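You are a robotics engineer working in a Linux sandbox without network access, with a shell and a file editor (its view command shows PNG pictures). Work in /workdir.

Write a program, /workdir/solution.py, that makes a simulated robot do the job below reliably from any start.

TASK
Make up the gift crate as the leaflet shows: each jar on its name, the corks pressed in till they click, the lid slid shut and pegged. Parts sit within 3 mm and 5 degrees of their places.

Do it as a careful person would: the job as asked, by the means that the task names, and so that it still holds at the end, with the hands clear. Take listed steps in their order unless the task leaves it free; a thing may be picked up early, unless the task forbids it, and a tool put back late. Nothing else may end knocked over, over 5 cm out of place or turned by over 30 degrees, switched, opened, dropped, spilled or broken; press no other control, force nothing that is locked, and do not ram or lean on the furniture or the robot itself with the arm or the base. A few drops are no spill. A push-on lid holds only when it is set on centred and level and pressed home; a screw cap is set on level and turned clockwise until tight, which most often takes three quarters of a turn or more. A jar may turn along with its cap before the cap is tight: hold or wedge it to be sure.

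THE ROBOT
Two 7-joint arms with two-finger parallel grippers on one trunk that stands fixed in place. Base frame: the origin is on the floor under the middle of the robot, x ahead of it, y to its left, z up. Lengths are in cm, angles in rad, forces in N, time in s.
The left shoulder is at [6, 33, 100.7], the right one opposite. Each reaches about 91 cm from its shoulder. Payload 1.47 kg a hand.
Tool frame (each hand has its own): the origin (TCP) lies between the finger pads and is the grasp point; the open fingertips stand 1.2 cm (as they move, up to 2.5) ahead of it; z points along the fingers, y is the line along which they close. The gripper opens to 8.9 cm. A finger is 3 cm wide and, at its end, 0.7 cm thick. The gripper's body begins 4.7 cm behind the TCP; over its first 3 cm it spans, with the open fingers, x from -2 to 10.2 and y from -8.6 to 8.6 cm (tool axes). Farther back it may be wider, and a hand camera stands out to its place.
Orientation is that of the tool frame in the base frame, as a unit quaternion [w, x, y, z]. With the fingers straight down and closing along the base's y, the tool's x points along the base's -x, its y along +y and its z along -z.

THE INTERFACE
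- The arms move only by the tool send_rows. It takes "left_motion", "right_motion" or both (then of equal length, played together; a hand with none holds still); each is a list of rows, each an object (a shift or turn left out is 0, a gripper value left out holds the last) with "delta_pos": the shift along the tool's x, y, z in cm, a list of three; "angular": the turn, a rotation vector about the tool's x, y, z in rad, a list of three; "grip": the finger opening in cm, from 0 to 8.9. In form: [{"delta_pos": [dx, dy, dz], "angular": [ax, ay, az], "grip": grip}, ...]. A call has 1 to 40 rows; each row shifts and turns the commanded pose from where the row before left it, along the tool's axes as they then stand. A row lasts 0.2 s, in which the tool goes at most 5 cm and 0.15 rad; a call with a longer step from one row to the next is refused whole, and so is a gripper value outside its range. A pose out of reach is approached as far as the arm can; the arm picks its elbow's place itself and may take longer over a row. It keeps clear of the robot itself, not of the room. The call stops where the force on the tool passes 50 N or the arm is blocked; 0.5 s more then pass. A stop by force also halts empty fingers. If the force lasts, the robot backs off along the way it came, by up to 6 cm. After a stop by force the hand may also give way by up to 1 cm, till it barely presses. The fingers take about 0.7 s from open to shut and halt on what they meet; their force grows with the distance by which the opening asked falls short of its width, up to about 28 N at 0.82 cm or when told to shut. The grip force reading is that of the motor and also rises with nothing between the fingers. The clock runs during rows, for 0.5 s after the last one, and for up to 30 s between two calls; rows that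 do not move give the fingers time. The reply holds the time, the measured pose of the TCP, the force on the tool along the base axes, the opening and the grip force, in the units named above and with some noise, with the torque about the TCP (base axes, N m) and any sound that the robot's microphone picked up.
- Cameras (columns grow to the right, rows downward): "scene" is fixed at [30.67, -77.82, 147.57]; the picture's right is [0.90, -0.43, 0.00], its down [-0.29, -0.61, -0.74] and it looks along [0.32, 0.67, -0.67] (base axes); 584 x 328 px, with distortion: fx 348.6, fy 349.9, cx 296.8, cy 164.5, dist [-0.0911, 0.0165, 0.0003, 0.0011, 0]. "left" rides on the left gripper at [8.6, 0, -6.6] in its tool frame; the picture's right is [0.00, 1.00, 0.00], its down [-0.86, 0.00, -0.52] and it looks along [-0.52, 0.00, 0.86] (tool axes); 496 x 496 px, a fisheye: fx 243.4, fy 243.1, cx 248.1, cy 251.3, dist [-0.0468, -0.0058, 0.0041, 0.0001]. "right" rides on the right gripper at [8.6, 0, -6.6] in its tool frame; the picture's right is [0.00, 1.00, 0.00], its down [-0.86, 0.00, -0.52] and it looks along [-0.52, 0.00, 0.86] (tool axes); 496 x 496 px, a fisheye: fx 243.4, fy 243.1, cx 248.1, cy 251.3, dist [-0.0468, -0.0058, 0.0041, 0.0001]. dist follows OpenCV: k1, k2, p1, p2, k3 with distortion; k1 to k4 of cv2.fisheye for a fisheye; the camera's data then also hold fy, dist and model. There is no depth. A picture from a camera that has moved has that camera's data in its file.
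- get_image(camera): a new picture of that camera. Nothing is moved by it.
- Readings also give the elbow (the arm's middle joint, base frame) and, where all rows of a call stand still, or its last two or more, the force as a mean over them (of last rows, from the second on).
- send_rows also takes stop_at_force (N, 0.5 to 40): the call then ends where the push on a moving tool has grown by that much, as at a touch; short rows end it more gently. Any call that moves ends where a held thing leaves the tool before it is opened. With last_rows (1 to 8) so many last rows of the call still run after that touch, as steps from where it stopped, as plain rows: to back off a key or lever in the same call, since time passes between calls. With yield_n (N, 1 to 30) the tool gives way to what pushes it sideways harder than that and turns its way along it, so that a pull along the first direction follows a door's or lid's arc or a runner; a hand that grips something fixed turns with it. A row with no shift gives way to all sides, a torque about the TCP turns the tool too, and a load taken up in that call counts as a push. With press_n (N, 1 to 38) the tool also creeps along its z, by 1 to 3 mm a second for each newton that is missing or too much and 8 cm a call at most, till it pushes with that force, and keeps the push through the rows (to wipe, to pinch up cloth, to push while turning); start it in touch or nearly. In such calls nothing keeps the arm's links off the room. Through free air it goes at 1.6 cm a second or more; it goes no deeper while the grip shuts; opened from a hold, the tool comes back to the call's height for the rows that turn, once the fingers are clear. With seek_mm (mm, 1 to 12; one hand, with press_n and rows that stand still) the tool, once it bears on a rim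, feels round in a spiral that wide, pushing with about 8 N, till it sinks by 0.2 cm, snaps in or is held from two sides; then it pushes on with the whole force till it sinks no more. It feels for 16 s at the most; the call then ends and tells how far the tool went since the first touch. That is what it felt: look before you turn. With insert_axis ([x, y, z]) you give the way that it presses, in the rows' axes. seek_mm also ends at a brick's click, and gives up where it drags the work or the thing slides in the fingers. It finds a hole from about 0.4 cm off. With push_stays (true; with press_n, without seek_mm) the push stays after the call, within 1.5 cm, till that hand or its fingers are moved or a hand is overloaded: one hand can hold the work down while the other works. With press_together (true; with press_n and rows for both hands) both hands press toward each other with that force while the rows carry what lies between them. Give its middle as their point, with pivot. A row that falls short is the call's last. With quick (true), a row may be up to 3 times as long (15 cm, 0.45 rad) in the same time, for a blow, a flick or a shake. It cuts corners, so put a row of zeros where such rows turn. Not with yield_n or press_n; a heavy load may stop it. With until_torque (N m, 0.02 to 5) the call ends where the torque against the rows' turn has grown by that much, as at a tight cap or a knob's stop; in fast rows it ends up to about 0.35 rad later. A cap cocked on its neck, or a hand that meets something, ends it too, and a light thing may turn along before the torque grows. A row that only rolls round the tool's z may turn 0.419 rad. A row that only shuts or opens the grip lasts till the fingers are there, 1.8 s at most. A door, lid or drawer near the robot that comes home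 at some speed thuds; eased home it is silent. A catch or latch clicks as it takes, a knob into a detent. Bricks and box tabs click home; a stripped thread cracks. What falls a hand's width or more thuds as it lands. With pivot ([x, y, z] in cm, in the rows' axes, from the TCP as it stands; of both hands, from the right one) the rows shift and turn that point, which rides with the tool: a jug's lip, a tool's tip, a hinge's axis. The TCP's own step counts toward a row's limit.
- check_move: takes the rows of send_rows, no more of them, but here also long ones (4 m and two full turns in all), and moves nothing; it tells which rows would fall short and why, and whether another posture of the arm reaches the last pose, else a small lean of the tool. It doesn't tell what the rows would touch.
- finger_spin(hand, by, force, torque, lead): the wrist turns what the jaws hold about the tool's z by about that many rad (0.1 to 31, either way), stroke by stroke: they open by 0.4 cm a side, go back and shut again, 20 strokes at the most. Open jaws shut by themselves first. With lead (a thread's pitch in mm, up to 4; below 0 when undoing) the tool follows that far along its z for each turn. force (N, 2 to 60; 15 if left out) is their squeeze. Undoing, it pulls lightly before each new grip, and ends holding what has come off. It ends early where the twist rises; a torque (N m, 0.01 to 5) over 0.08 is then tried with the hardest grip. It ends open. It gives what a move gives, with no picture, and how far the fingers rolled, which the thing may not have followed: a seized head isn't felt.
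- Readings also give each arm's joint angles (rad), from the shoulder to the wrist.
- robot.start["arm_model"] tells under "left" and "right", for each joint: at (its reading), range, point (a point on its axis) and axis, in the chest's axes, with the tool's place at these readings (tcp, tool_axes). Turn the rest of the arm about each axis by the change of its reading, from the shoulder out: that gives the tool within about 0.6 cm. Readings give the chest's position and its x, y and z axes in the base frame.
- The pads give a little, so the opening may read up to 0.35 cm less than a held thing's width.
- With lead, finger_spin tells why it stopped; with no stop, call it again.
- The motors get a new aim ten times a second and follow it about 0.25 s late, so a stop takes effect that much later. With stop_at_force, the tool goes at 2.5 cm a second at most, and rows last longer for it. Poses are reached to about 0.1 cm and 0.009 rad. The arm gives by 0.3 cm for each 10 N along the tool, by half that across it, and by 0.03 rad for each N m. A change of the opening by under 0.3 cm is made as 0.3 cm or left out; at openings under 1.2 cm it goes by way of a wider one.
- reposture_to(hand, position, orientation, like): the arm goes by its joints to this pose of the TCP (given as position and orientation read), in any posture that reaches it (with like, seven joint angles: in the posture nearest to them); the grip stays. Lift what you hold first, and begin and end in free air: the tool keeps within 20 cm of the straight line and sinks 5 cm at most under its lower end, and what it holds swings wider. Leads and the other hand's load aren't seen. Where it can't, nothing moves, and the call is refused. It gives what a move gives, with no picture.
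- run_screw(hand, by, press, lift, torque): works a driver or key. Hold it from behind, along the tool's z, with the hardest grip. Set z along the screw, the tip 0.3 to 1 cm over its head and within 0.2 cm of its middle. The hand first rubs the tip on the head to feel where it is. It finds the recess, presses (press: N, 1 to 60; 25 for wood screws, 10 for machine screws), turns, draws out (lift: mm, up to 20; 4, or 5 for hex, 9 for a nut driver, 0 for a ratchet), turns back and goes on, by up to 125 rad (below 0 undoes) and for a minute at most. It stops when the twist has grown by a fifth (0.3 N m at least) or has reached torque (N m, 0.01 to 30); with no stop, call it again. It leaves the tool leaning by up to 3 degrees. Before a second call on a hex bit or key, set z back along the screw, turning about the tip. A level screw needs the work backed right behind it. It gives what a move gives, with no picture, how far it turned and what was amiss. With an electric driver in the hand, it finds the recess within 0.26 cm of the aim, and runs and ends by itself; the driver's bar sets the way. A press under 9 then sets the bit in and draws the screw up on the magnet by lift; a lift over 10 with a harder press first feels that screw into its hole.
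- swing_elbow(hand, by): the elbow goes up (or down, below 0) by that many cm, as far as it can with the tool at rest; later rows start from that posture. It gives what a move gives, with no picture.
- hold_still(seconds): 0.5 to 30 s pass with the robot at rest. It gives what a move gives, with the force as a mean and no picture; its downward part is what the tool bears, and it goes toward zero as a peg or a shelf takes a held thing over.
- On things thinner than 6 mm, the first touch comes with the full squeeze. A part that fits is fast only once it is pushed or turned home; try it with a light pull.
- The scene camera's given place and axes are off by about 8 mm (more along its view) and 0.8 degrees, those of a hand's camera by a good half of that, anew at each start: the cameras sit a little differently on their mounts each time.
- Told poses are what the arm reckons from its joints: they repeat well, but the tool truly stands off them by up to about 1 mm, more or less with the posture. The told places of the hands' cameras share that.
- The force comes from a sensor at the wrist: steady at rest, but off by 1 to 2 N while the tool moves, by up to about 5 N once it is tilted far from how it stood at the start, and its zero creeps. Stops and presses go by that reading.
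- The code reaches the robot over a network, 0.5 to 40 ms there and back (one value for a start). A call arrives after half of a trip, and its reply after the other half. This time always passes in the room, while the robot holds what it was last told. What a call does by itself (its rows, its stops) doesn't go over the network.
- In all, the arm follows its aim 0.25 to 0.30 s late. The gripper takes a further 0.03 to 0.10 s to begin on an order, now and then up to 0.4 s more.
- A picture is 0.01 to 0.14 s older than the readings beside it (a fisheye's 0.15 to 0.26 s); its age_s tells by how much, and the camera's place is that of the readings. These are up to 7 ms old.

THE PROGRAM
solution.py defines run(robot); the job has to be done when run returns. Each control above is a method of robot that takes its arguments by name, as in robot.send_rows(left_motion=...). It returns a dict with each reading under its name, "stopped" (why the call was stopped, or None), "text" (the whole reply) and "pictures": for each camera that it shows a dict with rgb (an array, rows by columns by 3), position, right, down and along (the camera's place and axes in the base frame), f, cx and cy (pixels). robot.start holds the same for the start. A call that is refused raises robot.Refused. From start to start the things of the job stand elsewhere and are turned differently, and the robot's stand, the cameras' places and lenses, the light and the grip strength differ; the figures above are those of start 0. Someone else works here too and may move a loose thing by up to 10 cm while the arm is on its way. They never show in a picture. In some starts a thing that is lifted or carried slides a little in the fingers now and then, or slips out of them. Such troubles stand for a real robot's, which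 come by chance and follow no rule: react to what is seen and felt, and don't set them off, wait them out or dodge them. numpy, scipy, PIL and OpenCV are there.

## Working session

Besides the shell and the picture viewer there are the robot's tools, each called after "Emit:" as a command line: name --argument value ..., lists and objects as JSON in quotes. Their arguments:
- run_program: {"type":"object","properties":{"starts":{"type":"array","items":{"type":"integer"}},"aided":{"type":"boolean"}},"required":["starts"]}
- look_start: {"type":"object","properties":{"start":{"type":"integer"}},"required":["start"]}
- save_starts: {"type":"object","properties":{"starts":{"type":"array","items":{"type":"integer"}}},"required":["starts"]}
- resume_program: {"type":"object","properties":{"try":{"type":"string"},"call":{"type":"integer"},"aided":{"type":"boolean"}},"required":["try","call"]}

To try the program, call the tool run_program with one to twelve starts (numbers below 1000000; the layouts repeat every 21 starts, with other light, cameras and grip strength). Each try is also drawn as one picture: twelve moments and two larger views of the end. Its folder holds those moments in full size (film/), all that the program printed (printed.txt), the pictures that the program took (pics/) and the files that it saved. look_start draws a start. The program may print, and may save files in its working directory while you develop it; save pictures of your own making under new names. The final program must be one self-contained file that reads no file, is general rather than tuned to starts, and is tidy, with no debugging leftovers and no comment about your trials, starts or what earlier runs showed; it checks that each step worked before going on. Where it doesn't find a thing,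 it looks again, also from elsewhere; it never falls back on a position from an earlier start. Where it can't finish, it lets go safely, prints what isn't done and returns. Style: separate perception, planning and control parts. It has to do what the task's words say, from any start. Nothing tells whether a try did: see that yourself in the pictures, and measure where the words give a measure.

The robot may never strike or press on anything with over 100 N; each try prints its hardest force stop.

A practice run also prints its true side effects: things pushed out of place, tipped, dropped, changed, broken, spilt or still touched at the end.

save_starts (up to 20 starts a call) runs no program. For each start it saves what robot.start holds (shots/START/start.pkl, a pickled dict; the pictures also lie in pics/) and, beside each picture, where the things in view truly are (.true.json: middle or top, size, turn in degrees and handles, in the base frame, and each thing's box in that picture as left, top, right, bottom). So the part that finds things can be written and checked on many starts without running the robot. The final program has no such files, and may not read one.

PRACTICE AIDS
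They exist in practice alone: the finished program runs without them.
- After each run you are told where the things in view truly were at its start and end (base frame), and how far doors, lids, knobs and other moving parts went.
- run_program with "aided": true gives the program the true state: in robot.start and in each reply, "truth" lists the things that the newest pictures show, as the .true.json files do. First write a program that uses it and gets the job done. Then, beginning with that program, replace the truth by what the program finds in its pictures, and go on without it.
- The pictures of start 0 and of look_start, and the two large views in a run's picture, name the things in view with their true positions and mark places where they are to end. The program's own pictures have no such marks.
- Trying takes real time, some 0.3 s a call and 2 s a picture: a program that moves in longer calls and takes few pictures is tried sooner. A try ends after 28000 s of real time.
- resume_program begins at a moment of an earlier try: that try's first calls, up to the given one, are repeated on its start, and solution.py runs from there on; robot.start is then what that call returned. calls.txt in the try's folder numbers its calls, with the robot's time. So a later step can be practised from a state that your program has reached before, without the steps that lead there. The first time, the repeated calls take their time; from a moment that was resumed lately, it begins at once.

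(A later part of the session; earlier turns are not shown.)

```bash
cd /workdir && cat src/35_scene.py src/40_planning.py
```

```text
class Thing:
    """A part of the kit and where it was last seen; once packed, it rides with the crate."""

    def __init__(self, name, shape, frame):
        self.name, self.shape = name, shape
        self.stand_at(frame)

    @property
    def packed(self):
        return self.carrier is not None

    @property
    def frame(self):
        return self.carrier.frame @ self.local if self.packed else self.local

    @property
    def upright(self):
        return self.frame.tilt < 0.01

    @property
    def middle(self):
        return self.frame(self.shape.sketch.middle)

    def set(self, frame, carrier=None):
        self.carrier, self.lost = carrier, False
        self.local = carrier.frame.inverse() @ frame if carrier else frame

    def stand_at(self, frame):
        """Notes that it was found upright, in its stand if it has one."""
        self.set(frame)
        self.home, self.stand = frame, [solid.placed(frame) for solid in self.shape.stand]

    def solids(self):
        return [solid.placed(self.frame) for solid in self.shape.solids]


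class Scene:
    """What is known of the table: the kit's parts and what else stands on it."""

    def __init__(self):
        self.things, self.fixtures = [], []
        self.crate = self.held = None

    def add(self, name, shape, frame):
        self.things.append(Thing(name, shape, frame))
        return self.things[-1]

    def of(self, *shapes):
        return [thing for thing in self.things if thing.shape in shapes]

    def loose(self, *shapes):
        return [thing for thing in self.of(*shapes) if not thing.packed]

    def resting(self, without=None):
        return [thing for thing in self.things if thing not in (without, self.held) and not thing.lost]

    def solids(self, without=None):
        stands = [solid for thing in self.things for solid in thing.stand]
        return self.fixtures + stands + [solid for thing in self.resting(without) for solid in thing.solids()]

    def painted(self, without):
        """The solids in the room, each with the colours that it may show."""
        painted = [(solid, ("label", "salt")) for solid in self.fixtures]
        painted += [(solid, ("olive",)) for thing in self.things for solid in thing.stand]
        for thing in self.resting(without):
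            painted += [(solid, (thing.shape.colour, "label")) for solid in thing.solids()]
        return painted

    def cork_on(self, jar):
        return next((cork for cork in self.of(CORK)
                     if cork.packed and np.linalg.norm((cork.frame.p - jar.frame.p)[:2]) < 1.5), None)

    def spot(self, view, shape, centre, reach, yaws, count=1, without=None):
        """Where things of a shape that aren't known yet stand in a view, the surest first."""
        riders = [thing for thing in self.things if without and thing.carrier is without]
        others = [thing for thing in self.resting(without) if thing not in riders]
        blockers = [solid for thing in others for solid in thing.solids()]
        found = []
        for score, frame in search(view, shape, TABLE_TOP + shape.lift, centre, reach, yaws, count + 2, blockers):
            if len(found) == count or score < shape.min_score or any(crowds(shape, frame, other) for other in others):
                continue
            if shape in JARS.values() and jar_colour(view, frame, shape) != shape.colour:
                continue
            load = [solid.placed(frame @ thing.local) for thing in riders for solid in thing.shape.solids]
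            fit = fit_standing(view, shape, frame, 0.6, blockers + load)
            if fit.share > 0.6 and fit.doubt[:2].max() < 0.2:
                found.append(fit.frame)
        return found

    def track(self, view, thing, reach=0.6):
        """Fits a thing anew near where it was; tells whether the view shows it there."""
        blockers = self.solids(thing) + (self.held.solids() if self.held else [])
        fit = fit_standing(view, thing.shape, thing.frame, reach, blockers)
        sure = fit.share > 0.62 and fit.count >= 15 and fit.doubt[:2].max() < (0.05 if thing is self.crate else 0.2)
        unmoved = fit.share > 0.45 and fit.count >= 10 and np.linalg.norm(fit.frame.p - thing.frame.p) < 0.2
        if sure:
            thing.set(fit.frame, thing.carrier)
        return sure or (unmoved and not thing.packed and thing.shape not in (CRATE, LID))

    def missing(self, view):
        """The free-standing things that the view shows to have been moved away."""
        return [thing for thing in self.resting()
                if not thing.packed and thing.shape.width > 1 and np.linalg.norm(thing.frame.p - view.eye.p) < 35
                and is_gone(view, thing.shape, thing.frame, self.solids(thing))]


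def footprint(shape, frame):
    plan = shape.plan + np.sign(shape.plan) * (0.0, 0.8 * (shape.width < 1))
    return frame(np.c_[plan, np.zeros(len(plan))])[:, :2].astype(np.float32)


def crowds(shape, frame, thing):
    """Whether a shape at this frame would share its place with a thing."""
    plans = footprint(shape, frame), footprint(thing.shape, thing.frame)
    return cv2.intersectConvexConvex(*plans)[0] > 0.25 * min(map(cv2.contourArea, plans))
# ======================================================================================
# Planning
# ======================================================================================

LEANS = np.radians(np.arange(0, 46, 5))
PINCH_LEANS = np.radians(np.arange(-30, 61, 10))
YAWS = np.radians(np.arange(-120, 120.1, 7.5))
PAD_SHIFTS = (-0.8, -0.4, 0.0, 0.4, 0.8)
GRASP_SLACK, RELEASE_SLACK = 1.4, 0.4    # how much wider than the thing the fingers stand
HEADROOM = 0.12                          # kept between the gripper and what lies under it
CARRY_GAP = 1.2                          # kept around the gripper and its load on their way
SAG = 0.9                                # and more under the load, which may slide down in the fingers
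MIDDLE = np.array([61.0, 3.0, TABLE_TOP])    # where both arms work with ease
EASY_REACH = 70.5                        # from a shoulder, with the fingers straight down
PARKED = {side: Frame((58.0, y, 96.0), tool_axes(0.0, 0.1)) for side, y in zip(SIDES, (42.0, -42.0))}


class Relief:
    """How high things stand over each spot of the table, each widened by a margin."""

    CELL, CORNER, SIZE = 0.05, np.array([40.0, -75.0]), np.array([1400, 2800])

    def __init__(self, solids, margin, ground=TABLE_TOP):
        self.heights = np.full(self.SIZE, ground, np.float32)
        tops = [solid.corners()[:, 2].max() for solid in solids]
        for k in np.argsort(tops):
            cells = (solids[k].grown(margin).corners()[:, :2] - self.CORNER) / self.CELL
            outline = cv2.convexHull(np.round(cells[:, ::-1] * 16).astype(np.int32))
            cv2.fillConvexPoly(self.heights, outline, float(max(tops[k], ground)), shift=4)

    def room(self, points):
        """How far each set of points could go down before it meets something; below 0 it is in it."""
        cells = np.clip(((points[..., :2] - self.CORNER) / self.CELL + 0.5).astype(int), 0, self.SIZE - 1)
        return (points[..., 2] - self.heights[cells[..., 0], cells[..., 1]]).min(-1)


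def tool_at(tips, axes, opening):
    """The tool's pose that puts the middle of its fingertips at a point."""
    return Frame(tips - axes[:, 2] * tip_ahead(opening), axes)


def within_reach(side, p, axes, rise=0.0):
    """Whether the arm gets to these poses, and also as far above them."""
    aimed = np.arctan2(axes[..., 1, 0], axes[..., 0, 0]) - bearing(side, np.reshape(p, (-1, 3))[0])
    furthest = np.maximum(stretch(side, p, axes), stretch(side, p + UP * rise, axes))
    return (furthest <= MAX_STRETCH) & (np.abs(wrap(aimed)) < np.radians(135))


def viewpoint(scene, side, points, point, height, yaw=None, back=0.0):
    """A pose of a hand, with these points on it, that has the camera over a point, or as near as can be."""
    ahead = bearing(side, point)
    yaw = ahead / 2 if yaw is None else yaw
    relief = Relief(scene.solids(), CARRY_GAP)
    for retreat in np.arange(back, back + 30.0, 2.0):
        lens = point + UP * height - retreat * turn_z(ahead if retreat > back else yaw)[:, 0]
        for lean in np.radians(np.arange(10, 46, 5)) + min(0.4, np.arctan2(retreat, height)):
            axes = tool_axes(yaw, min(lean, 0.8))
            pose = Frame(lens - axes @ LENS, axes)
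            pose = pose.raised(max(0.0, CARRY_GAP - relief.room(pose(points))))
            if within_reach(side, pose.p, axes) and pose.p[2] < lens[2] + 2.0:
                return pose
    return PARKED[side]


def side_viewpoint(side, tool, point):
    """A pose from which one hand's camera sees, across the other's fingers, what they hold at a point."""
    outward = 1 if side == "left" else -1
    azimuths = outward * np.radians(np.arange(85, 166, 10))
    for azimuth in sorted(azimuths, key=lambda a: abs(wrap(a - heading(tool.R[:, 1]), np.pi)) + 0.5 * abs(abs(a) - 2.0)):
        axes = tool_axes(wrap(azimuth + np.pi), 0.9)
        pose = Frame(point + turn_z(azimuth) @ (18.0, 0.0, 14.0) - axes @ LENS, axes)
        if within_reach(side, pose.p, axes):
            return pose
    return None


def calibration_poses(side, point):
    """Poses that aim the camera at a point with the tool turned in several ways."""
    sign, poses = 1 if side == "right" else -1, []
    for distance, *angles in ((28, 10, 28, 0), (23, 10, 42, 0), (23, 90, 15, -15), (23, -65, 20, 20), (21, 0, 12, 0)):
        axes = tool_axes(*np.radians(angles) * (sign, 1, sign))
        pose = Frame(point - axes @ (LENS + distance * LENS_AXIS), axes)
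        while stretch(side, pose.p, axes) > MAX_STRETCH:
            pose = pose.shifted(-turn_z(bearing(side, point))[:, 0])
        poses.append(pose)
    return poses


@lru_cache(maxsize=64)
def hand_points(*openings):
    """The gripper's edge points in its tool frame, for each of the openings."""
    return np.vstack([gripper_points(opening) + UP * tip_ahead(opening) for opening in openings])


def pose_between(a, b, share, side):
    """Poses blend by position, yaw, lean and roll, so that what is held upright stays upright."""
    c = pose_numbers(a, side) * (1 - share) + pose_numbers(b, side) * share
    return Frame(c[:3], tool_axes(*c[3:]))


def pose_numbers(pose, side):
    angles, ahead = tool_angles(pose.R), bearing(side, pose.p)
    angles[0] = ahead + wrap(angles[0] - ahead)
    return np.r_[pose.p, angles]


def route(scene, side, start, goal, points):
    """Poses that take the tool, with these points on it, up, across and down to the goal.

    A long way stays above the tallest part throughout, since any of them may be moved into it.
    """
    far = np.linalg.norm((goal.p - start.p)[:2]) > 8.0
    relief = Relief(scene.solids(), CARRY_GAP, TABLE_TOP + (RIM - 0.6) * far)
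    poses = [pose_between(start, goal, share, side) for share in np.linspace(0, 1, 40)]
    rooms = np.array([relief.room(pose(points)) for pose in poses])
    if rooms.min() > CARRY_GAP - 0.1:
        return [goal]
    height = max(pose.p[2] + CARRY_GAP - room for pose, room in zip(poses, rooms))
    return [pose.raised(height - pose.p[2]) for pose in (start, goal) if pose.p[2] < height] + [goal]


class Option:
    """One way of doing something: a hand, what it costs, and the particulars by name."""

    def __init__(self, cost, side, **particulars):
        self.cost, self.side = cost, side
        self.__dict__.update(particulars)


class Berth:
    """Where an upright round thing is taken from or set down, and the room there for the fingers."""

    def __init__(self, scene, thing, foot, opening, margins, offsets=((0.0, 0.0),), max_drop=0.0):
        self.shape, self.foot, self.top = thing.shape, foot.p, foot.p + UP * thing.shape.heights[1]
        self.yaws = YAWS + wrap(foot.yaw, np.pi / 2)
        self.offsets = np.c_[offsets, np.zeros(len(offsets))] @ foot.R.T
        self.width, self.max_drop = thing.shape.width, max_drop
        self.rise = TABLE_TOP + RIM + CARRY_GAP - foot.p[2]
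        self.points = gripper_points(opening) + UP * (tip_ahead(opening) - tip_ahead(self.width))
        self.reliefs = [Relief(scene.solids(without=thing), margin) for margin in margins]

    def best(self, side, lean, shift, depths):
        """For each depth of grip the lowest cost, with the tool's yaw and where the thing's foot then is."""
        axes = tool_axes(self.yaws, lean)
        tips = self.top - shift * axes[:, :, 0]
        able = within_reach(side, tips - axes[:, :, 2] * tip_ahead(self.width), axes, self.rise)
        if not able.any():
            return [None] * len(depths)
        yaws = self.yaws[able]
        points = (turned(self.points, axes[able]) + tips[able, None]) + self.offsets[:, None, None]
        room = np.array([relief.room(points) for relief in self.reliefs]) - HEADROOM
        aside = np.linalg.norm(self.offsets, axis=1)
        base = (np.arange(len(self.reliefs))[:, None, None] * 0.7 + (0.6 * (aside > 0.15) + 1.5 * aside)[:, None]
                + 0.25 * np.abs(yaws - bearing(side, self.top) / 2))
        found = []
        for depth in depths:
            drop = np.maximum(depth - room, 0.0)
            costs = np.where(drop <= self.max_drop, base + 3.0 * drop, np.inf)
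            m, o, y = np.unravel_index(costs.argmin(), costs.shape)
            foot = self.foot + self.offsets[o] + UP * drop[m, o, y]
            found.append(Option(costs[m, o, y], side, yaw=yaws[y], foot=foot) if np.isfinite(costs[m, o, y]) else None)
        return found


def source_berth(scene, thing, frame):
    return Berth(scene, thing, frame, thing.shape.width + GRASP_SLACK, (0.6, 0.25))


def plan_transfer(source, target, depths, sides=SIDES):
    """The cheapest way to take a round thing at one berth and set it down upright at another."""
    best = None
    for side, lean, shift in product(sides, LEANS, PAD_SHIFTS):
        if best and best.cost < 0.8 * lean + 0.8 * shift ** 2 - 0.5:
            continue
        takes = source.best(side, lean, shift, depths)
        puts = target.best(side, lean, shift, depths) if any(takes) else ()
        for depth, take, put in zip(depths, takes, puts):
            middle = shift + depth * np.sin(lean) / 2
            if take and put and abs(middle) < 0.9:
                cost = take.cost + put.cost + 0.8 * lean + 1.2 * middle ** 2 + 1.5 * (depths[0] / depth - 1)
                if best is None or cost < best.cost:
                    best = round_option(cost, side, source.shape, lean, shift, depth, take.yaw, put)
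    return best


def round_option(cost, side, shape, lean, shift, depth, yaw, put):
    """A grip on a round thing from above, and the frame that it is let go in."""
    axes = tool_axes(yaw, lean)
    grip = tool_at(UP * (shape.heights[1] - depth) - shift * axes[:, 0], axes, shape.width)
    return Option(cost, side, grip=grip, width=shape.width, opening=shape.width + GRASP_SLACK,
                  journey=[Frame(put.foot, turn_z(put.yaw - yaw))])


def plan_move(scene, thing, target, depths):
    """An upright round thing's way to a berth, and whether that is only its first leg, to a spot on the table."""
    source = source_berth(scene, thing, thing.frame)
    direct = plan_transfer(source, target, depths)
    if direct and direct.cost < 3.0:
        return direct, False
    for spot in free_spots(scene, thing, MIDDLE, 3.2)[:4 if direct else 14]:
        relay = source_berth(scene, thing, Frame(spot))
        second = plan_transfer(relay, target, depths)
        if second and (not direct or second.cost < direct.cost - 1.2):
            first = plan_transfer(source, relay, depths)
            if first:
                return first, True
    return direct, False


def round_options(target, depth):
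    """Grips from all round a thing, by either hand, with which it can be set down at a berth."""
    options = []
    for side, lean in product(SIDES, LEANS[::2]):
        shift = -depth * np.sin(lean) / 2
        put, = target.best(side, lean, shift, (depth,))
        if put:
            options += [round_option(put.cost + 0.8 * lean, side, target.shape, lean, shift, depth, yaw, put)
                        for yaw in np.radians(np.arange(0, 360, 15))]
    return sorted(options, key=lambda option: option.cost)


def rigid_options(scene, thing, grips, journeys, width, opening):
    """The hands, grips and journeys that get a thing to its place, the cheapest first.

    Grips are (cost, tool pose in the thing's frame), journeys (cost, frames that the thing goes through).
    """
    reliefs = [Relief(scene.solids(without=thing), margin) for margin in (0.5, 0.2)]
    points, options = hand_points(width, opening), []
    for (a, grip), (b, journey), side in product(grips, journeys, SIDES):
        poses = [frame @ grip for frame in journey]
        if all(within_reach(side, pose.p, pose.R) for pose in poses):
            blocked = sum(any(relief.room(pose(points)) <= 0 for pose in poses) for relief in reliefs)
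            if blocked < len(reliefs):
                options.append(Option(a + b + 2.0 * blocked, side, grip=grip, width=width, opening=opening, journey=journey))
    return sorted(options, key=lambda option: option.cost)


def way_out(axes):
    """The steepest way along the pads, by which the fingers come and go."""
    return unit(UP - axes[..., 1] * axes[..., 2, 1, None])


def can_take(side, relief, p, axes, points):
    """Whether a hand with these points on it gets down to each of a stack of poses, and up from there."""
    able = within_reach(side, p, axes, RIM + 1) & (axes[:, 2, 2] < -0.45) & (np.abs(axes[:, 2, 1]) < 0.8)
    for out in (0.0, 1.5, 3.5):
        if able.any():
            able[able] = relief.room(turned(points, axes[able]) + (p + out * way_out(axes))[able, None]) > 0
    return able


def plan_taking(scene, thing, options):
    """The first of the options by which a thing can be taken from where it is."""
    for margin in (0.5, 0.2):
        relief = Relief(scene.solids(without=thing), margin)
        for option in options:
            pose = thing.frame @ option.grip
            if can_take(option.side, relief, pose.p[None], pose.R[None], hand_points(option.width, option.opening))[0]:
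                return option
    return None


def edge_grips(top, yaws, width, depth, leans=LEANS[:8]):
    """Grips from above on an edge, with the lowest corner of the fingertips at this depth."""
    return [(lean, tool_at(top - UP * (depth - 1.5 * np.sin(lean)), tool_axes(yaw, lean), width))
            for yaw, lean in product(yaws, leans)]


def divider_options(scene, divider, seat):
    """The divider is as long as the crate is wide inside, so it goes in askew and is then turned square."""
    long = divider.shape is LONG_DIVIDER
    grips = [(cost + 0.05 * abs(along), grip) for along in ((0.0, 3.2, -3.2, 6.4, -6.4) if long else (3.0, -3.0))
             for cost, grip in edge_grips(np.array([along, 0, DIVIDER_HEIGHT]), (0.0, np.pi), 0.3, 1.8)]
    journeys = []
    for flip, skew in product((0.0, np.pi), np.radians((17, -17) if long else (28, -28))):
        down = scene.crate.frame @ seat @ Frame.upright(0, 0, 0, flip)
        square = down.raised(GUIDE_TOP + 0.8 - FLOOR)
        askew = square @ Frame.upright(0, 0, 0, skew)
        turning = abs(wrap(down.yaw + skew - divider.frame.yaw))
        journeys.append((0.3 * turning, [askew.raised(RIM + 0.7 - GUIDE_TOP), askew, square, down]))
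    return rigid_options(scene, divider, grips, journeys, 0.3, 2.0)


LID_SHUT = Frame((HOLES[0][0] - BAR_X, 0.0, SILL))
LID_TRAVEL = 27.2     # from where its leading edge is level with the crate's low end


def plan_lid(scene, lid):
    grips = [(cost + 0.1 * abs(along), grip) for along in (0.0, 2.0, -2.0)
             for cost, grip in edge_grips(np.array([BAR_X, along, BAR_TOP]), (np.pi / 2, -np.pi / 2), 1.6, 1.35)]
    outs = (8.0, 0.0) if lid.packed else (LID_TRAVEL + 2, 8.0, 0.0)
    journey = [scene.crate.frame @ LID_SHUT.shifted((out, 0, 0.2)) for out in outs]
    return plan_taking(scene, lid, rigid_options(scene, lid, grips, [(0.0, journey)], 1.6, 3.4))


def plan_touch(side, tips, yaw):
    """Shut fingers at a point, as upright as the reach allows."""
    for lean in LEANS:
        pose = tool_at(tips, tool_axes(yaw, lean), 0.0)
        if within_reach(side, pose.p, pose.R, 5.0):
            return pose
    return None


def plan_drag(scene):
    """Draws the crate by its front wall to where both arms work in it with ease; None if that gains little."""
    crate = scene.crate
    loose = [thing for thing in scene.resting(crate) if not thing.packed]

    def strain(frame):
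        """How far the crate's ends are beyond easy reach, and how much it crowds the loose things."""
        ends = frame([(-1.5 * PITCH, 0, 0), (1.5 * PITCH, 0, 0)])
        total = max(0.0, *(np.linalg.norm((end - SHOULDER[side])[:2]) - EASY_REACH for end, side in zip(ends, SIDES)))
        for thing in loose:
            plan = frame.local(thing.frame(thing.shape.underside))[:, :2]
            gap = np.linalg.norm(plan - np.clip(plan, CRATE.plan.min(0), CRATE.plan.max(0)), axis=1).min()
            total += 3.0 * max(0.0, (4.2 if thing.shape.width < 1 else 1.5) - gap)
        return total

    now, options = strain(crate.frame), []
    if now <= 1.0:
        return None
    for dx, dy, turning in product(np.arange(4, -12.1, -1.0), np.arange(-6, 6.1, 1.5), (0.0, -0.08, 0.08, -0.16, 0.16)):
        way = [Frame(crate.frame.p + k * np.array([dx, dy, 0]), turn_z(crate.frame.yaw + k * turning))
               for k in np.linspace(0, 1, 9)]
        gain = now - strain(way[-1])
        if gain > 1.0:
            options.append((0.25 * np.hypot(dx, dy) + 4 * abs(turning) - gain, way))
    relief = Relief([solid for thing in loose for solid in thing.solids()] + scene.fixtures
                    + [solid for thing in scene.things for solid in thing.stand], 0.8)
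    grips = edge_grips(np.array([0.0, -6.8, RIM]), (0.0, np.pi), 0.8, 1.2, LEANS)
    for _, way in sorted(options, key=lambda option: option[0]):
        counts = [np.sum(relief.room(frame.raised(0.1)(CRATE.underside)[:, None]) < 0) for frame in way]
        if counts[-1] == 0 and max(counts) <= counts[0]:
            return plan_taking(scene, crate, rigid_options(scene, crate, grips, [(0.0, way[-1:])], 0.8, 2.2))
    return None


def plan_press(scene, thing, opening, way):
    """Sets the fingertips on a thing's top, to press it down and perhaps draw it along a way.

    Leaning fingers bear with their rear corner, which goes as near the middle as the walls allow.
    """
    top, points = np.r_[thing.middle[:2], thing.frame(thing.shape.hull)[:, 2].max()], hand_points(opening)
    relief = Relief(scene.solids(thing), 0.2)
    options = [Option(lean + 0.3 * behind + 0.1 * abs(yaw - bearing(side, top) / 2) + 0.02 * abs(bearing(side, top)),
                      side, yaw=yaw, lean=lean, behind=behind)
               for side, lean, yaw, behind in product(SIDES, LEANS[:8], YAWS[::2], (0.2, 0.6, 1.0))]
    for option in sorted(options, key=lambda o: o.cost):
        axes = tool_axes(option.yaw, option.lean)
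        corner = 1.5 * axes[:, 0] - option.behind * turn_z(option.yaw)[:, 0]
        option.pose = tool_at(top + corner * (option.lean > 0), axes, opening)
        if (within_reach(option.side, option.pose.p, axes, 4.0)
                and min(relief.room(option.pose(points) + shift) for shift in (0.0, way)) > 0.1):
            return option
    return None


def free_spots(scene, thing, near, radius):
    """Places on the table with this much room all round, the nearest first and no two close together."""
    relief = Relief(scene.solids(without=thing), 0.0)
    disc = np.vstack([ring(r, 0.1, int(12 * r) + 6) for r in np.linspace(0.2, radius, int(radius / 0.25))])
    spots = []
    for spot in sorted(product(np.arange(54.0, 84.0), np.arange(-44.0, 46.0), [TABLE_TOP]),
                       key=lambda spot: np.linalg.norm(near - spot)):
        if all(np.hypot(*(other - spot)[:2]) > 2.5 for other in spots) and relief.room(disc + spot) > 0:
            spots.append(np.array(spot))
            if len(spots) == 14:
                break
    return spots
```

```bash
cd /workdir && cat src/50_control.py src/55_survey.py
```

```text
# ======================================================================================
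# Control
# ======================================================================================

class Mishap(Exception):
    """A try at a step went wrong; the step may be tried again."""


def need(result, otherwise):
    if not result:
        raise Mishap(otherwise)
    return result


class Hand:
    """Moves one arm and keeps its latest readings."""

    def __init__(self, robot, side, scene):
        self.robot, self.side, self.scene = robot, side, scene
        self.reply = robot.start
        self.mount_error = np.zeros(6)
        self.height_error = 0.0
        self.hold = None         # the frame of what it carries, in the tool frame
        self.held_width = 0.0
        self.clicks = 0          # how many clicks were heard during its moves
        self.aimed = self.pose   # the commanded pose, which the next rows go on from

    def reading(self, name):
        return self.reply[f"{self.side}_{name}"]

    @property
    def pose(self):
        w, x, y, z = self.reading("orientation")
        return Frame(self.reading("position"), Rotation.from_quat([x, y, z, w]).as_matrix()).raised(-self.height_error)

    @property
    def opening(self):
        return max(0.0, float(self.reading("grip_width")))

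    def call(self, control, **arguments):
        try:
            self.reply = getattr(self.robot, control)(**arguments)
        except self.robot.Refused as refusal:
            raise Mishap(f"a move of the {self.side} arm was refused: {refusal}") from refusal
        self.aimed = self.pose
        self.clicks += bool(re.search(r"heard:.*(snap|click)", self.reply["text"]))
        if self.hold:
            self.follow_load()

    def follow_load(self):
        thing = self.scene.held
        thing.set(self.pose @ self.hold)
        if "left the tool" in (self.reply["stopped"] or "") or self.opening < max(self.held_width - 0.5, 0.12):
            thing.lost, self.hold, self.scene.held = True, None, None
            raise Mishap(f"the {thing.name} slipped out of the fingers")

    def send(self, rows, goal=None, **options):
        """Plays the rows, which lead to the goal if one is given; tells whether they ran to their end."""
        for first in range(0, len(rows), 40):
            self.call("send_rows", **{f"{self.side}_motion": rows[first:first + 40]}, **options)
            if self.reply["stopped"]:
                return False
        if goal and np.linalg.norm(goal.p - self.pose.p) < 0.3:
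            self.aimed = pose_between(goal, self.pose, 0.25, self.side)
        return True

    def rows_through(self, poses, pace, turn_pace=0.135):
        """Rows from the present pose through the given ones, easing in and out of each leg."""
        rows, here = [], self.aimed
        for goal in poses:
            start, span = here, pose_numbers(goal, self.side) - pose_numbers(here, self.side)
            length = max(np.linalg.norm(span[:3]) / pace, np.linalg.norm(span[3:]) / turn_pace)
            count = int(np.ceil(length)) + (2 if length > 1 else 0) or 1
            weights = np.minimum(1.0, np.minimum(np.arange(count) + 1, count - np.arange(count)) / 2.5)
            for share in np.cumsum(weights) / weights.sum():
                there = pose_between(start, goal, share, self.side)
                step = here.inverse() @ there
                rows.append({"delta_pos": step.p.tolist(), "angular": turn_vector(step.R).tolist()})
                here = there
        return rows

    def move(self, *poses, pace=4.0, grip=None):
        """Goes through the poses; what it is left short by, as after a push, is made up for."""
        for legs in (poses, poses[-1:]):
            rows = self.rows_through(legs, pace) + [{}, {}]
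            if grip is not None:
                rows[0]["grip"] = float(grip)
            need(self.send(rows, poses[-1]), f"the {self.side} arm was stopped")
            if not 0.3 < np.linalg.norm(self.pose.p - poses[-1].p) < 3.5:
                break

    def back_off(self, length):
        self.move(self.aimed.shifted(-length * self.aimed.R[:, 2]), pace=1.5)

    def close_on(self, plan):
        """Shuts the fingers; tells whether they hold something as wide as planned, and else opens them again."""
        self.grip(0.0)
        holds = abs(self.opening - plan.width) < min(0.35, plan.width / 2)
        if not holds:
            self.grip(plan.opening)
        return holds

    def rise(self, height, pace=1.0):
        self.move(self.aimed.raised(height), pace=pace)

    def points(self, *openings):
        """The edges of the gripper and of its load, in the tool frame."""
        points = hand_points(self.opening, *openings)
        if self.hold:
            load = self.hold(self.scene.held.shape.hull)
            points = np.vstack([points, load, load + SAG * UP])
        return points

    def travel(self, goal, grip=None):
        """Goes to a pose over everything that stands in the way."""
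        points = self.points() if grip is None else self.points(grip)
        *lift, goal = route(self.scene, self.side, self.pose, goal, points)
        if grip is not None and lift and self.opening < grip - 0.3:
            self.move(lift.pop(0))
        self.move(*lift, goal, pace=2.5 if self.hold else 4.0, grip=grip)
        if np.linalg.norm(self.pose.p - goal.p) > 0.6:
            self.reposture(goal)

    def creep(self, goal, force=5.0, pace=0.3, turn_pace=0.04):
        """Goes slowly till it is there or touches something; tells whether it got there."""
        return self.send(self.rows_through([goal], pace, turn_pace) + [{}], goal, stop_at_force=force)

    def press(self, force, seconds=2.0, drag=None, **options):
        """Pushes straight down with a force, then drags sideways if asked; starts in touch or nearly."""
        rows = [{} for _ in range(int(seconds / 0.2))]
        if drag is not None:
            rows += self.rows_through([self.aimed.shifted(drag)], 0.08) + [{}, {}]
        self.send(rows, press_n=force, insert_axis=(-self.pose.R[2]).tolist(), **options)

    def grip(self, opening):
        self.send([{"grip": float(opening)}, {}], self.aimed)

    def reposture(self, pose):
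        """Goes to a pose with the elbow up and the shoulder well inside its range."""
        sign = 1 if self.side == "right" else -1
        ahead = bearing(self.side, pose.p)
        like = [sign * ahead, 0.4, 0.0, 1.8, 0.0, 0.9, sign * wrap(ahead - tool_angles(pose.R)[0])]
        x, y, z, w = Rotation.from_matrix(pose.R).as_quat()
        self.call("reposture_to", hand=self.side, position=pose.raised(self.height_error).p.tolist(),
                  orientation=[w, x, y, z], like=like)

    @property
    def contorted(self):
        """Whether the arm has drifted into a posture that costs it reach, as with its wrist bent backwards."""
        joints = self.reading("joint angles")
        return joints[5] < 0.1 or abs(joints[4]) > 1.8 or abs(joints[2]) > 1.5

    def park(self):
        if np.linalg.norm(self.pose.p - PARKED[self.side].p) > 2:
            self.travel(PARKED[self.side])
        if self.contorted:
            self.reposture(PARKED[self.side])

    def look(self, pose=None, grip=None):
        if pose:
            self.travel(pose, grip)
        picture = self.robot.get_image(camera=self.side)["pictures"][self.side]
        return View(picture, self.pose.p, self.opening, self.mount_error)

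    def look_at(self, point, height=22.0, yaw=None, back=0.0):
        pose = viewpoint(self.scene, self.side, self.points(0.0, WIDE_OPEN), point, height, yaw, back)
        return self.look(pose, None if self.hold else WIDE_OPEN)


class Arms:
    """The two hands, which mostly work one at a time."""

    def __init__(self, robot, scene):
        self.hands = {side: Hand(robot, side, scene) for side in SIDES}

    def other(self, hand):
        return next(other for other in self.hands.values() if other is not hand)

    def use(self, side):
        """The hand on one side, with the other one out of its way."""
        hand = self.hands[side]
        self.other(hand).park()
        if hand.contorted and not hand.hold:
            hand.park()
        return hand

    def nearer(self, point):
        return self.use("left" if point[1] > 4 else "right")
# ======================================================================================
# Looking around: moves the cameras and keeps the scene up to date
# ======================================================================================

LOOKOUTS = [("right", 70, -5), ("right", 57, -6), ("right", 58, -32), ("right", 76, -36), ("right", 58, -46),
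            ("left", 58, 18), ("left", 74, 20), ("left", 62, 34), ("left", 80, 34), ("left", 84, 8)]


class Surveyor:
    def __init__(self, arms, scene):
        self.arms, self.scene = arms, scene
        self.views = {}

    def find(self, shape, near, count=1, yaw=0.0, without=None):
        """Frames of things of a shape, looked for from one lookout after another, the nearest first."""
        yaws = (0.0,) if shape.round else yaw + np.radians(np.arange(-45, 46, 2.5))
        lookouts = sorted(LOOKOUTS, key=lambda lookout: np.hypot(*(np.array(lookout[1:]) - near[:2])))
        for turned_by, (side, x, y) in product((None, 0.7), lookouts):
            key, point = (turned_by, side, x, y), np.array([x, y, TABLE_TOP])
            if key not in self.views:
                self.views[key] = self.arms.use(side).look_at(point, 27.0 if shape.radius > 13 else 24.0, turned_by)
            for frame in self.scene.spot(self.views[key], shape, point, 17.0, yaws, count, without):
                yield frame
                count -= 1
            if not count:
                return
        raise Mishap(f"a {shape.colour} part is nowhere to be seen")

    def seek(self, thing, point):
        """Looks at a point from several sides; gives the likeliest pose of a lost thing near it, and its score."""
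        scene, hand = self.scene, self.arms.nearer(point)
        ahead = bearing(hand.side, point)
        views = [hand.look_at(point, 20.0)] + [hand.look_at(point, 17.0, ahead + yaw, 7.0) for yaw in (-1.5, 0.0, 1.5)]
        for other in scene.resting():
            if other.shape.round and np.linalg.norm(other.frame.p - point) < 12:
                scene.track(views[0], other, 1.0)
        solids = scene.solids(thing)
        relief = Relief([solid.grown(-0.1) for solid in solids], 0.0)
        score, frame = seek_fallen(views, thing.shape, scene.painted(thing), relief, point, 12.0)
        fit = fit_fallen(views, thing.shape, frame, solids, Relief(solids, -0.1))
        return score * (fit.share > 0.55), fit.frame

    def find_fallen(self, thing):
        """Finds a thing that may lie any way up, beginning where it was lost."""
        last, best = thing.middle, (0.0, None)
        places = sorted((np.array([x, y, 0.0]) for _, x, y in LOOKOUTS), key=lambda place: np.hypot(*(place - last)[:2]))
        for place in [last] + places:
            point = np.r_[place[:2], TABLE_TOP + 2.5]
            for _ in range(3):
                score, frame = self.seek(thing, point)
                point, before = frame(thing.shape.sketch.middle), point
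                if score < 0.1 or np.linalg.norm(point - before) < 5.0:
                    break
            best = max(best, (score, frame), key=lambda found: found[0])
            if best[0] > 0.35:
                break
        need(best[0] > 0.15, f"the {thing.name} is nowhere to be seen")
        thing.set(best[1])

    def glance(self, thing, hand=None):
        """Looks at a thing from above, and notes whether it or a neighbour has gone."""
        hand = self.arms.use(hand.side) if hand else self.arms.nearer(thing.frame.p)
        view = hand.look_at(thing.frame.p, 22.0)
        found = self.scene.track(view, thing)
        for other in self.scene.missing(view):
            other.lost = True
        thing.lost = not found

    def locate(self, thing, hand=None):
        """Makes sure where a thing is, and finds again whatever has gone from its place."""
        scene, crate = self.scene, self.scene.crate
        if not thing.lost:
            self.glance(thing, hand)
        lost = [other for other in scene.things if other.lost and other is not crate and not scene.held]
        if lost and not crate.lost:
            self.glance(crate)
        if crate.lost:
            self.views = {}
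            crate.set(next(self.find(CRATE, crate.frame.p, 1, crate.frame.yaw, crate)))
        for other in lost:
            self.find_fallen(other)

    def check_hold(self, hand):
        """Sees whether what a hand carries has slid in its fingers; only the lid shows well to its own camera."""
        thing, blockers = self.scene.held, self.scene.solids()
        if thing.shape is LID:
            view = hand.look()
        else:
            watcher = self.arms.other(hand)
            pose = side_viewpoint(watcher.side, hand.pose, thing.frame.p)
            if not pose:
                return
            view = watcher.look(pose, WIDE_OPEN)
            blockers += [solid.placed(hand.pose).grown(0.15) for solid in gripper_solids(hand.opening)]
        fit = fit_held(view, thing.shape, thing.frame, hand.pose, blockers)
        slide = np.linalg.norm(fit.frame(thing.shape.underside) - thing.frame(thing.shape.underside), axis=1).max()
        if fit.share > 0.6 and fit.doubt[2] < 0.05 and slide > 0.25:
            hand.hold = hand.pose.inverse() @ fit.frame
            thing.set(fit.frame)

    def calibrate(self, side):
        """Finds how the camera sits on the hand, and how high the hand truly is over the table."""
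        hand, crate = self.arms.use(side), self.scene.crate
        yaws, views, frames = np.radians(np.arange(-140, -39, 3)), [], []
        for k in range(6):
            view = hand.look(calibration_poses(side, crate.frame.p + UP)[k - 1]) if k else hand.look_at(crate.frame.p, 28.0)
            for _, frame in search(view, CRATE, TABLE_TOP, crate.frame.p, 12.0 if k else 20.0, yaws):
                fit = fit_floating(view, frame)
                if fit.share > 0.75 and fit.count > 150:
                    views, frames = views + [view], frames + [fit.frame]
                    crate.set(Frame.upright(*fit.frame.p[:2], TABLE_TOP, fit.frame.yaw))
        need(len(views) >= 5, "the crate is in too few views")
        _, frame, share = calibrate(views, frames)
        need(share > 0.7, "the crate moved between the views")
        touch = need(plan_touch(side, frame((0.0, -6.8, RIM)), frame.yaw + np.pi / 2), "the crate is out of reach")
        touch = touch.shifted(touch.R[:, 0] * 1.5 * (touch.R[2, 0] > 0.01))
        hand.travel(touch.raised(2.0), grip=0.0)
        felt = hand.creep(touch.raised(0.5)) and not hand.creep(touch.raised(-0.6), 3.0, 0.08)
        table = frame.p[2] + hand.pose.p[2] - touch.p[2]
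        hand.move(touch.raised(3.0))
        need(felt, "the crate's rim is not where it was seen")
        hand.mount_error, frame, share = calibrate(views, [frame] * len(views), table)
        hand.height_error += table - TABLE_TOP
        hand.aimed = hand.pose
        crate.set(Frame.upright(*frame.p[:2], TABLE_TOP, frame.yaw))

    def survey(self):
        """Finds the leaflet, which is in the arms' way, and every part of the kit."""
        scene, self.views = self.scene, {}
        scene.things, scene.fixtures = [scene.crate], []
        for height, yaw in ((30.0, 0.0), (34.0, -0.4), (26.0, 0.4)):
            foot = find_leaflet(self.arms.use("left").look_at(scene.crate.frame.p, height, yaw, 1.0))
            if foot:
                scene.fixtures = [solid.placed(foot) for solid in leaflet_solids()]
                break
        names = sorted(CELLS, key=lambda name: name == "salt")    # glare can make any jar look white
        parts = [(f"{name} jar", JARS[name], (76 if name in BACK_ROW else 70, 24), 1, 0.0) for name in names]
        parts += [("cork", CORK, (58, 22), 4, 0.0), ("lid", LID, (76, -36), 1, -np.pi / 2),
                  ("long divider", LONG_DIVIDER, (57, -6), 1, -np.pi / 2),
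                  ("short divider", SHORT_DIVIDER, (58, -32), 3, 0.0), ("peg", PEG, (58, -46), 2, 0.0)]
        for name, shape, near, count, yaw in parts:
            for frame in self.find(shape, near, count, yaw):
                scene.add(name, shape, frame)
```

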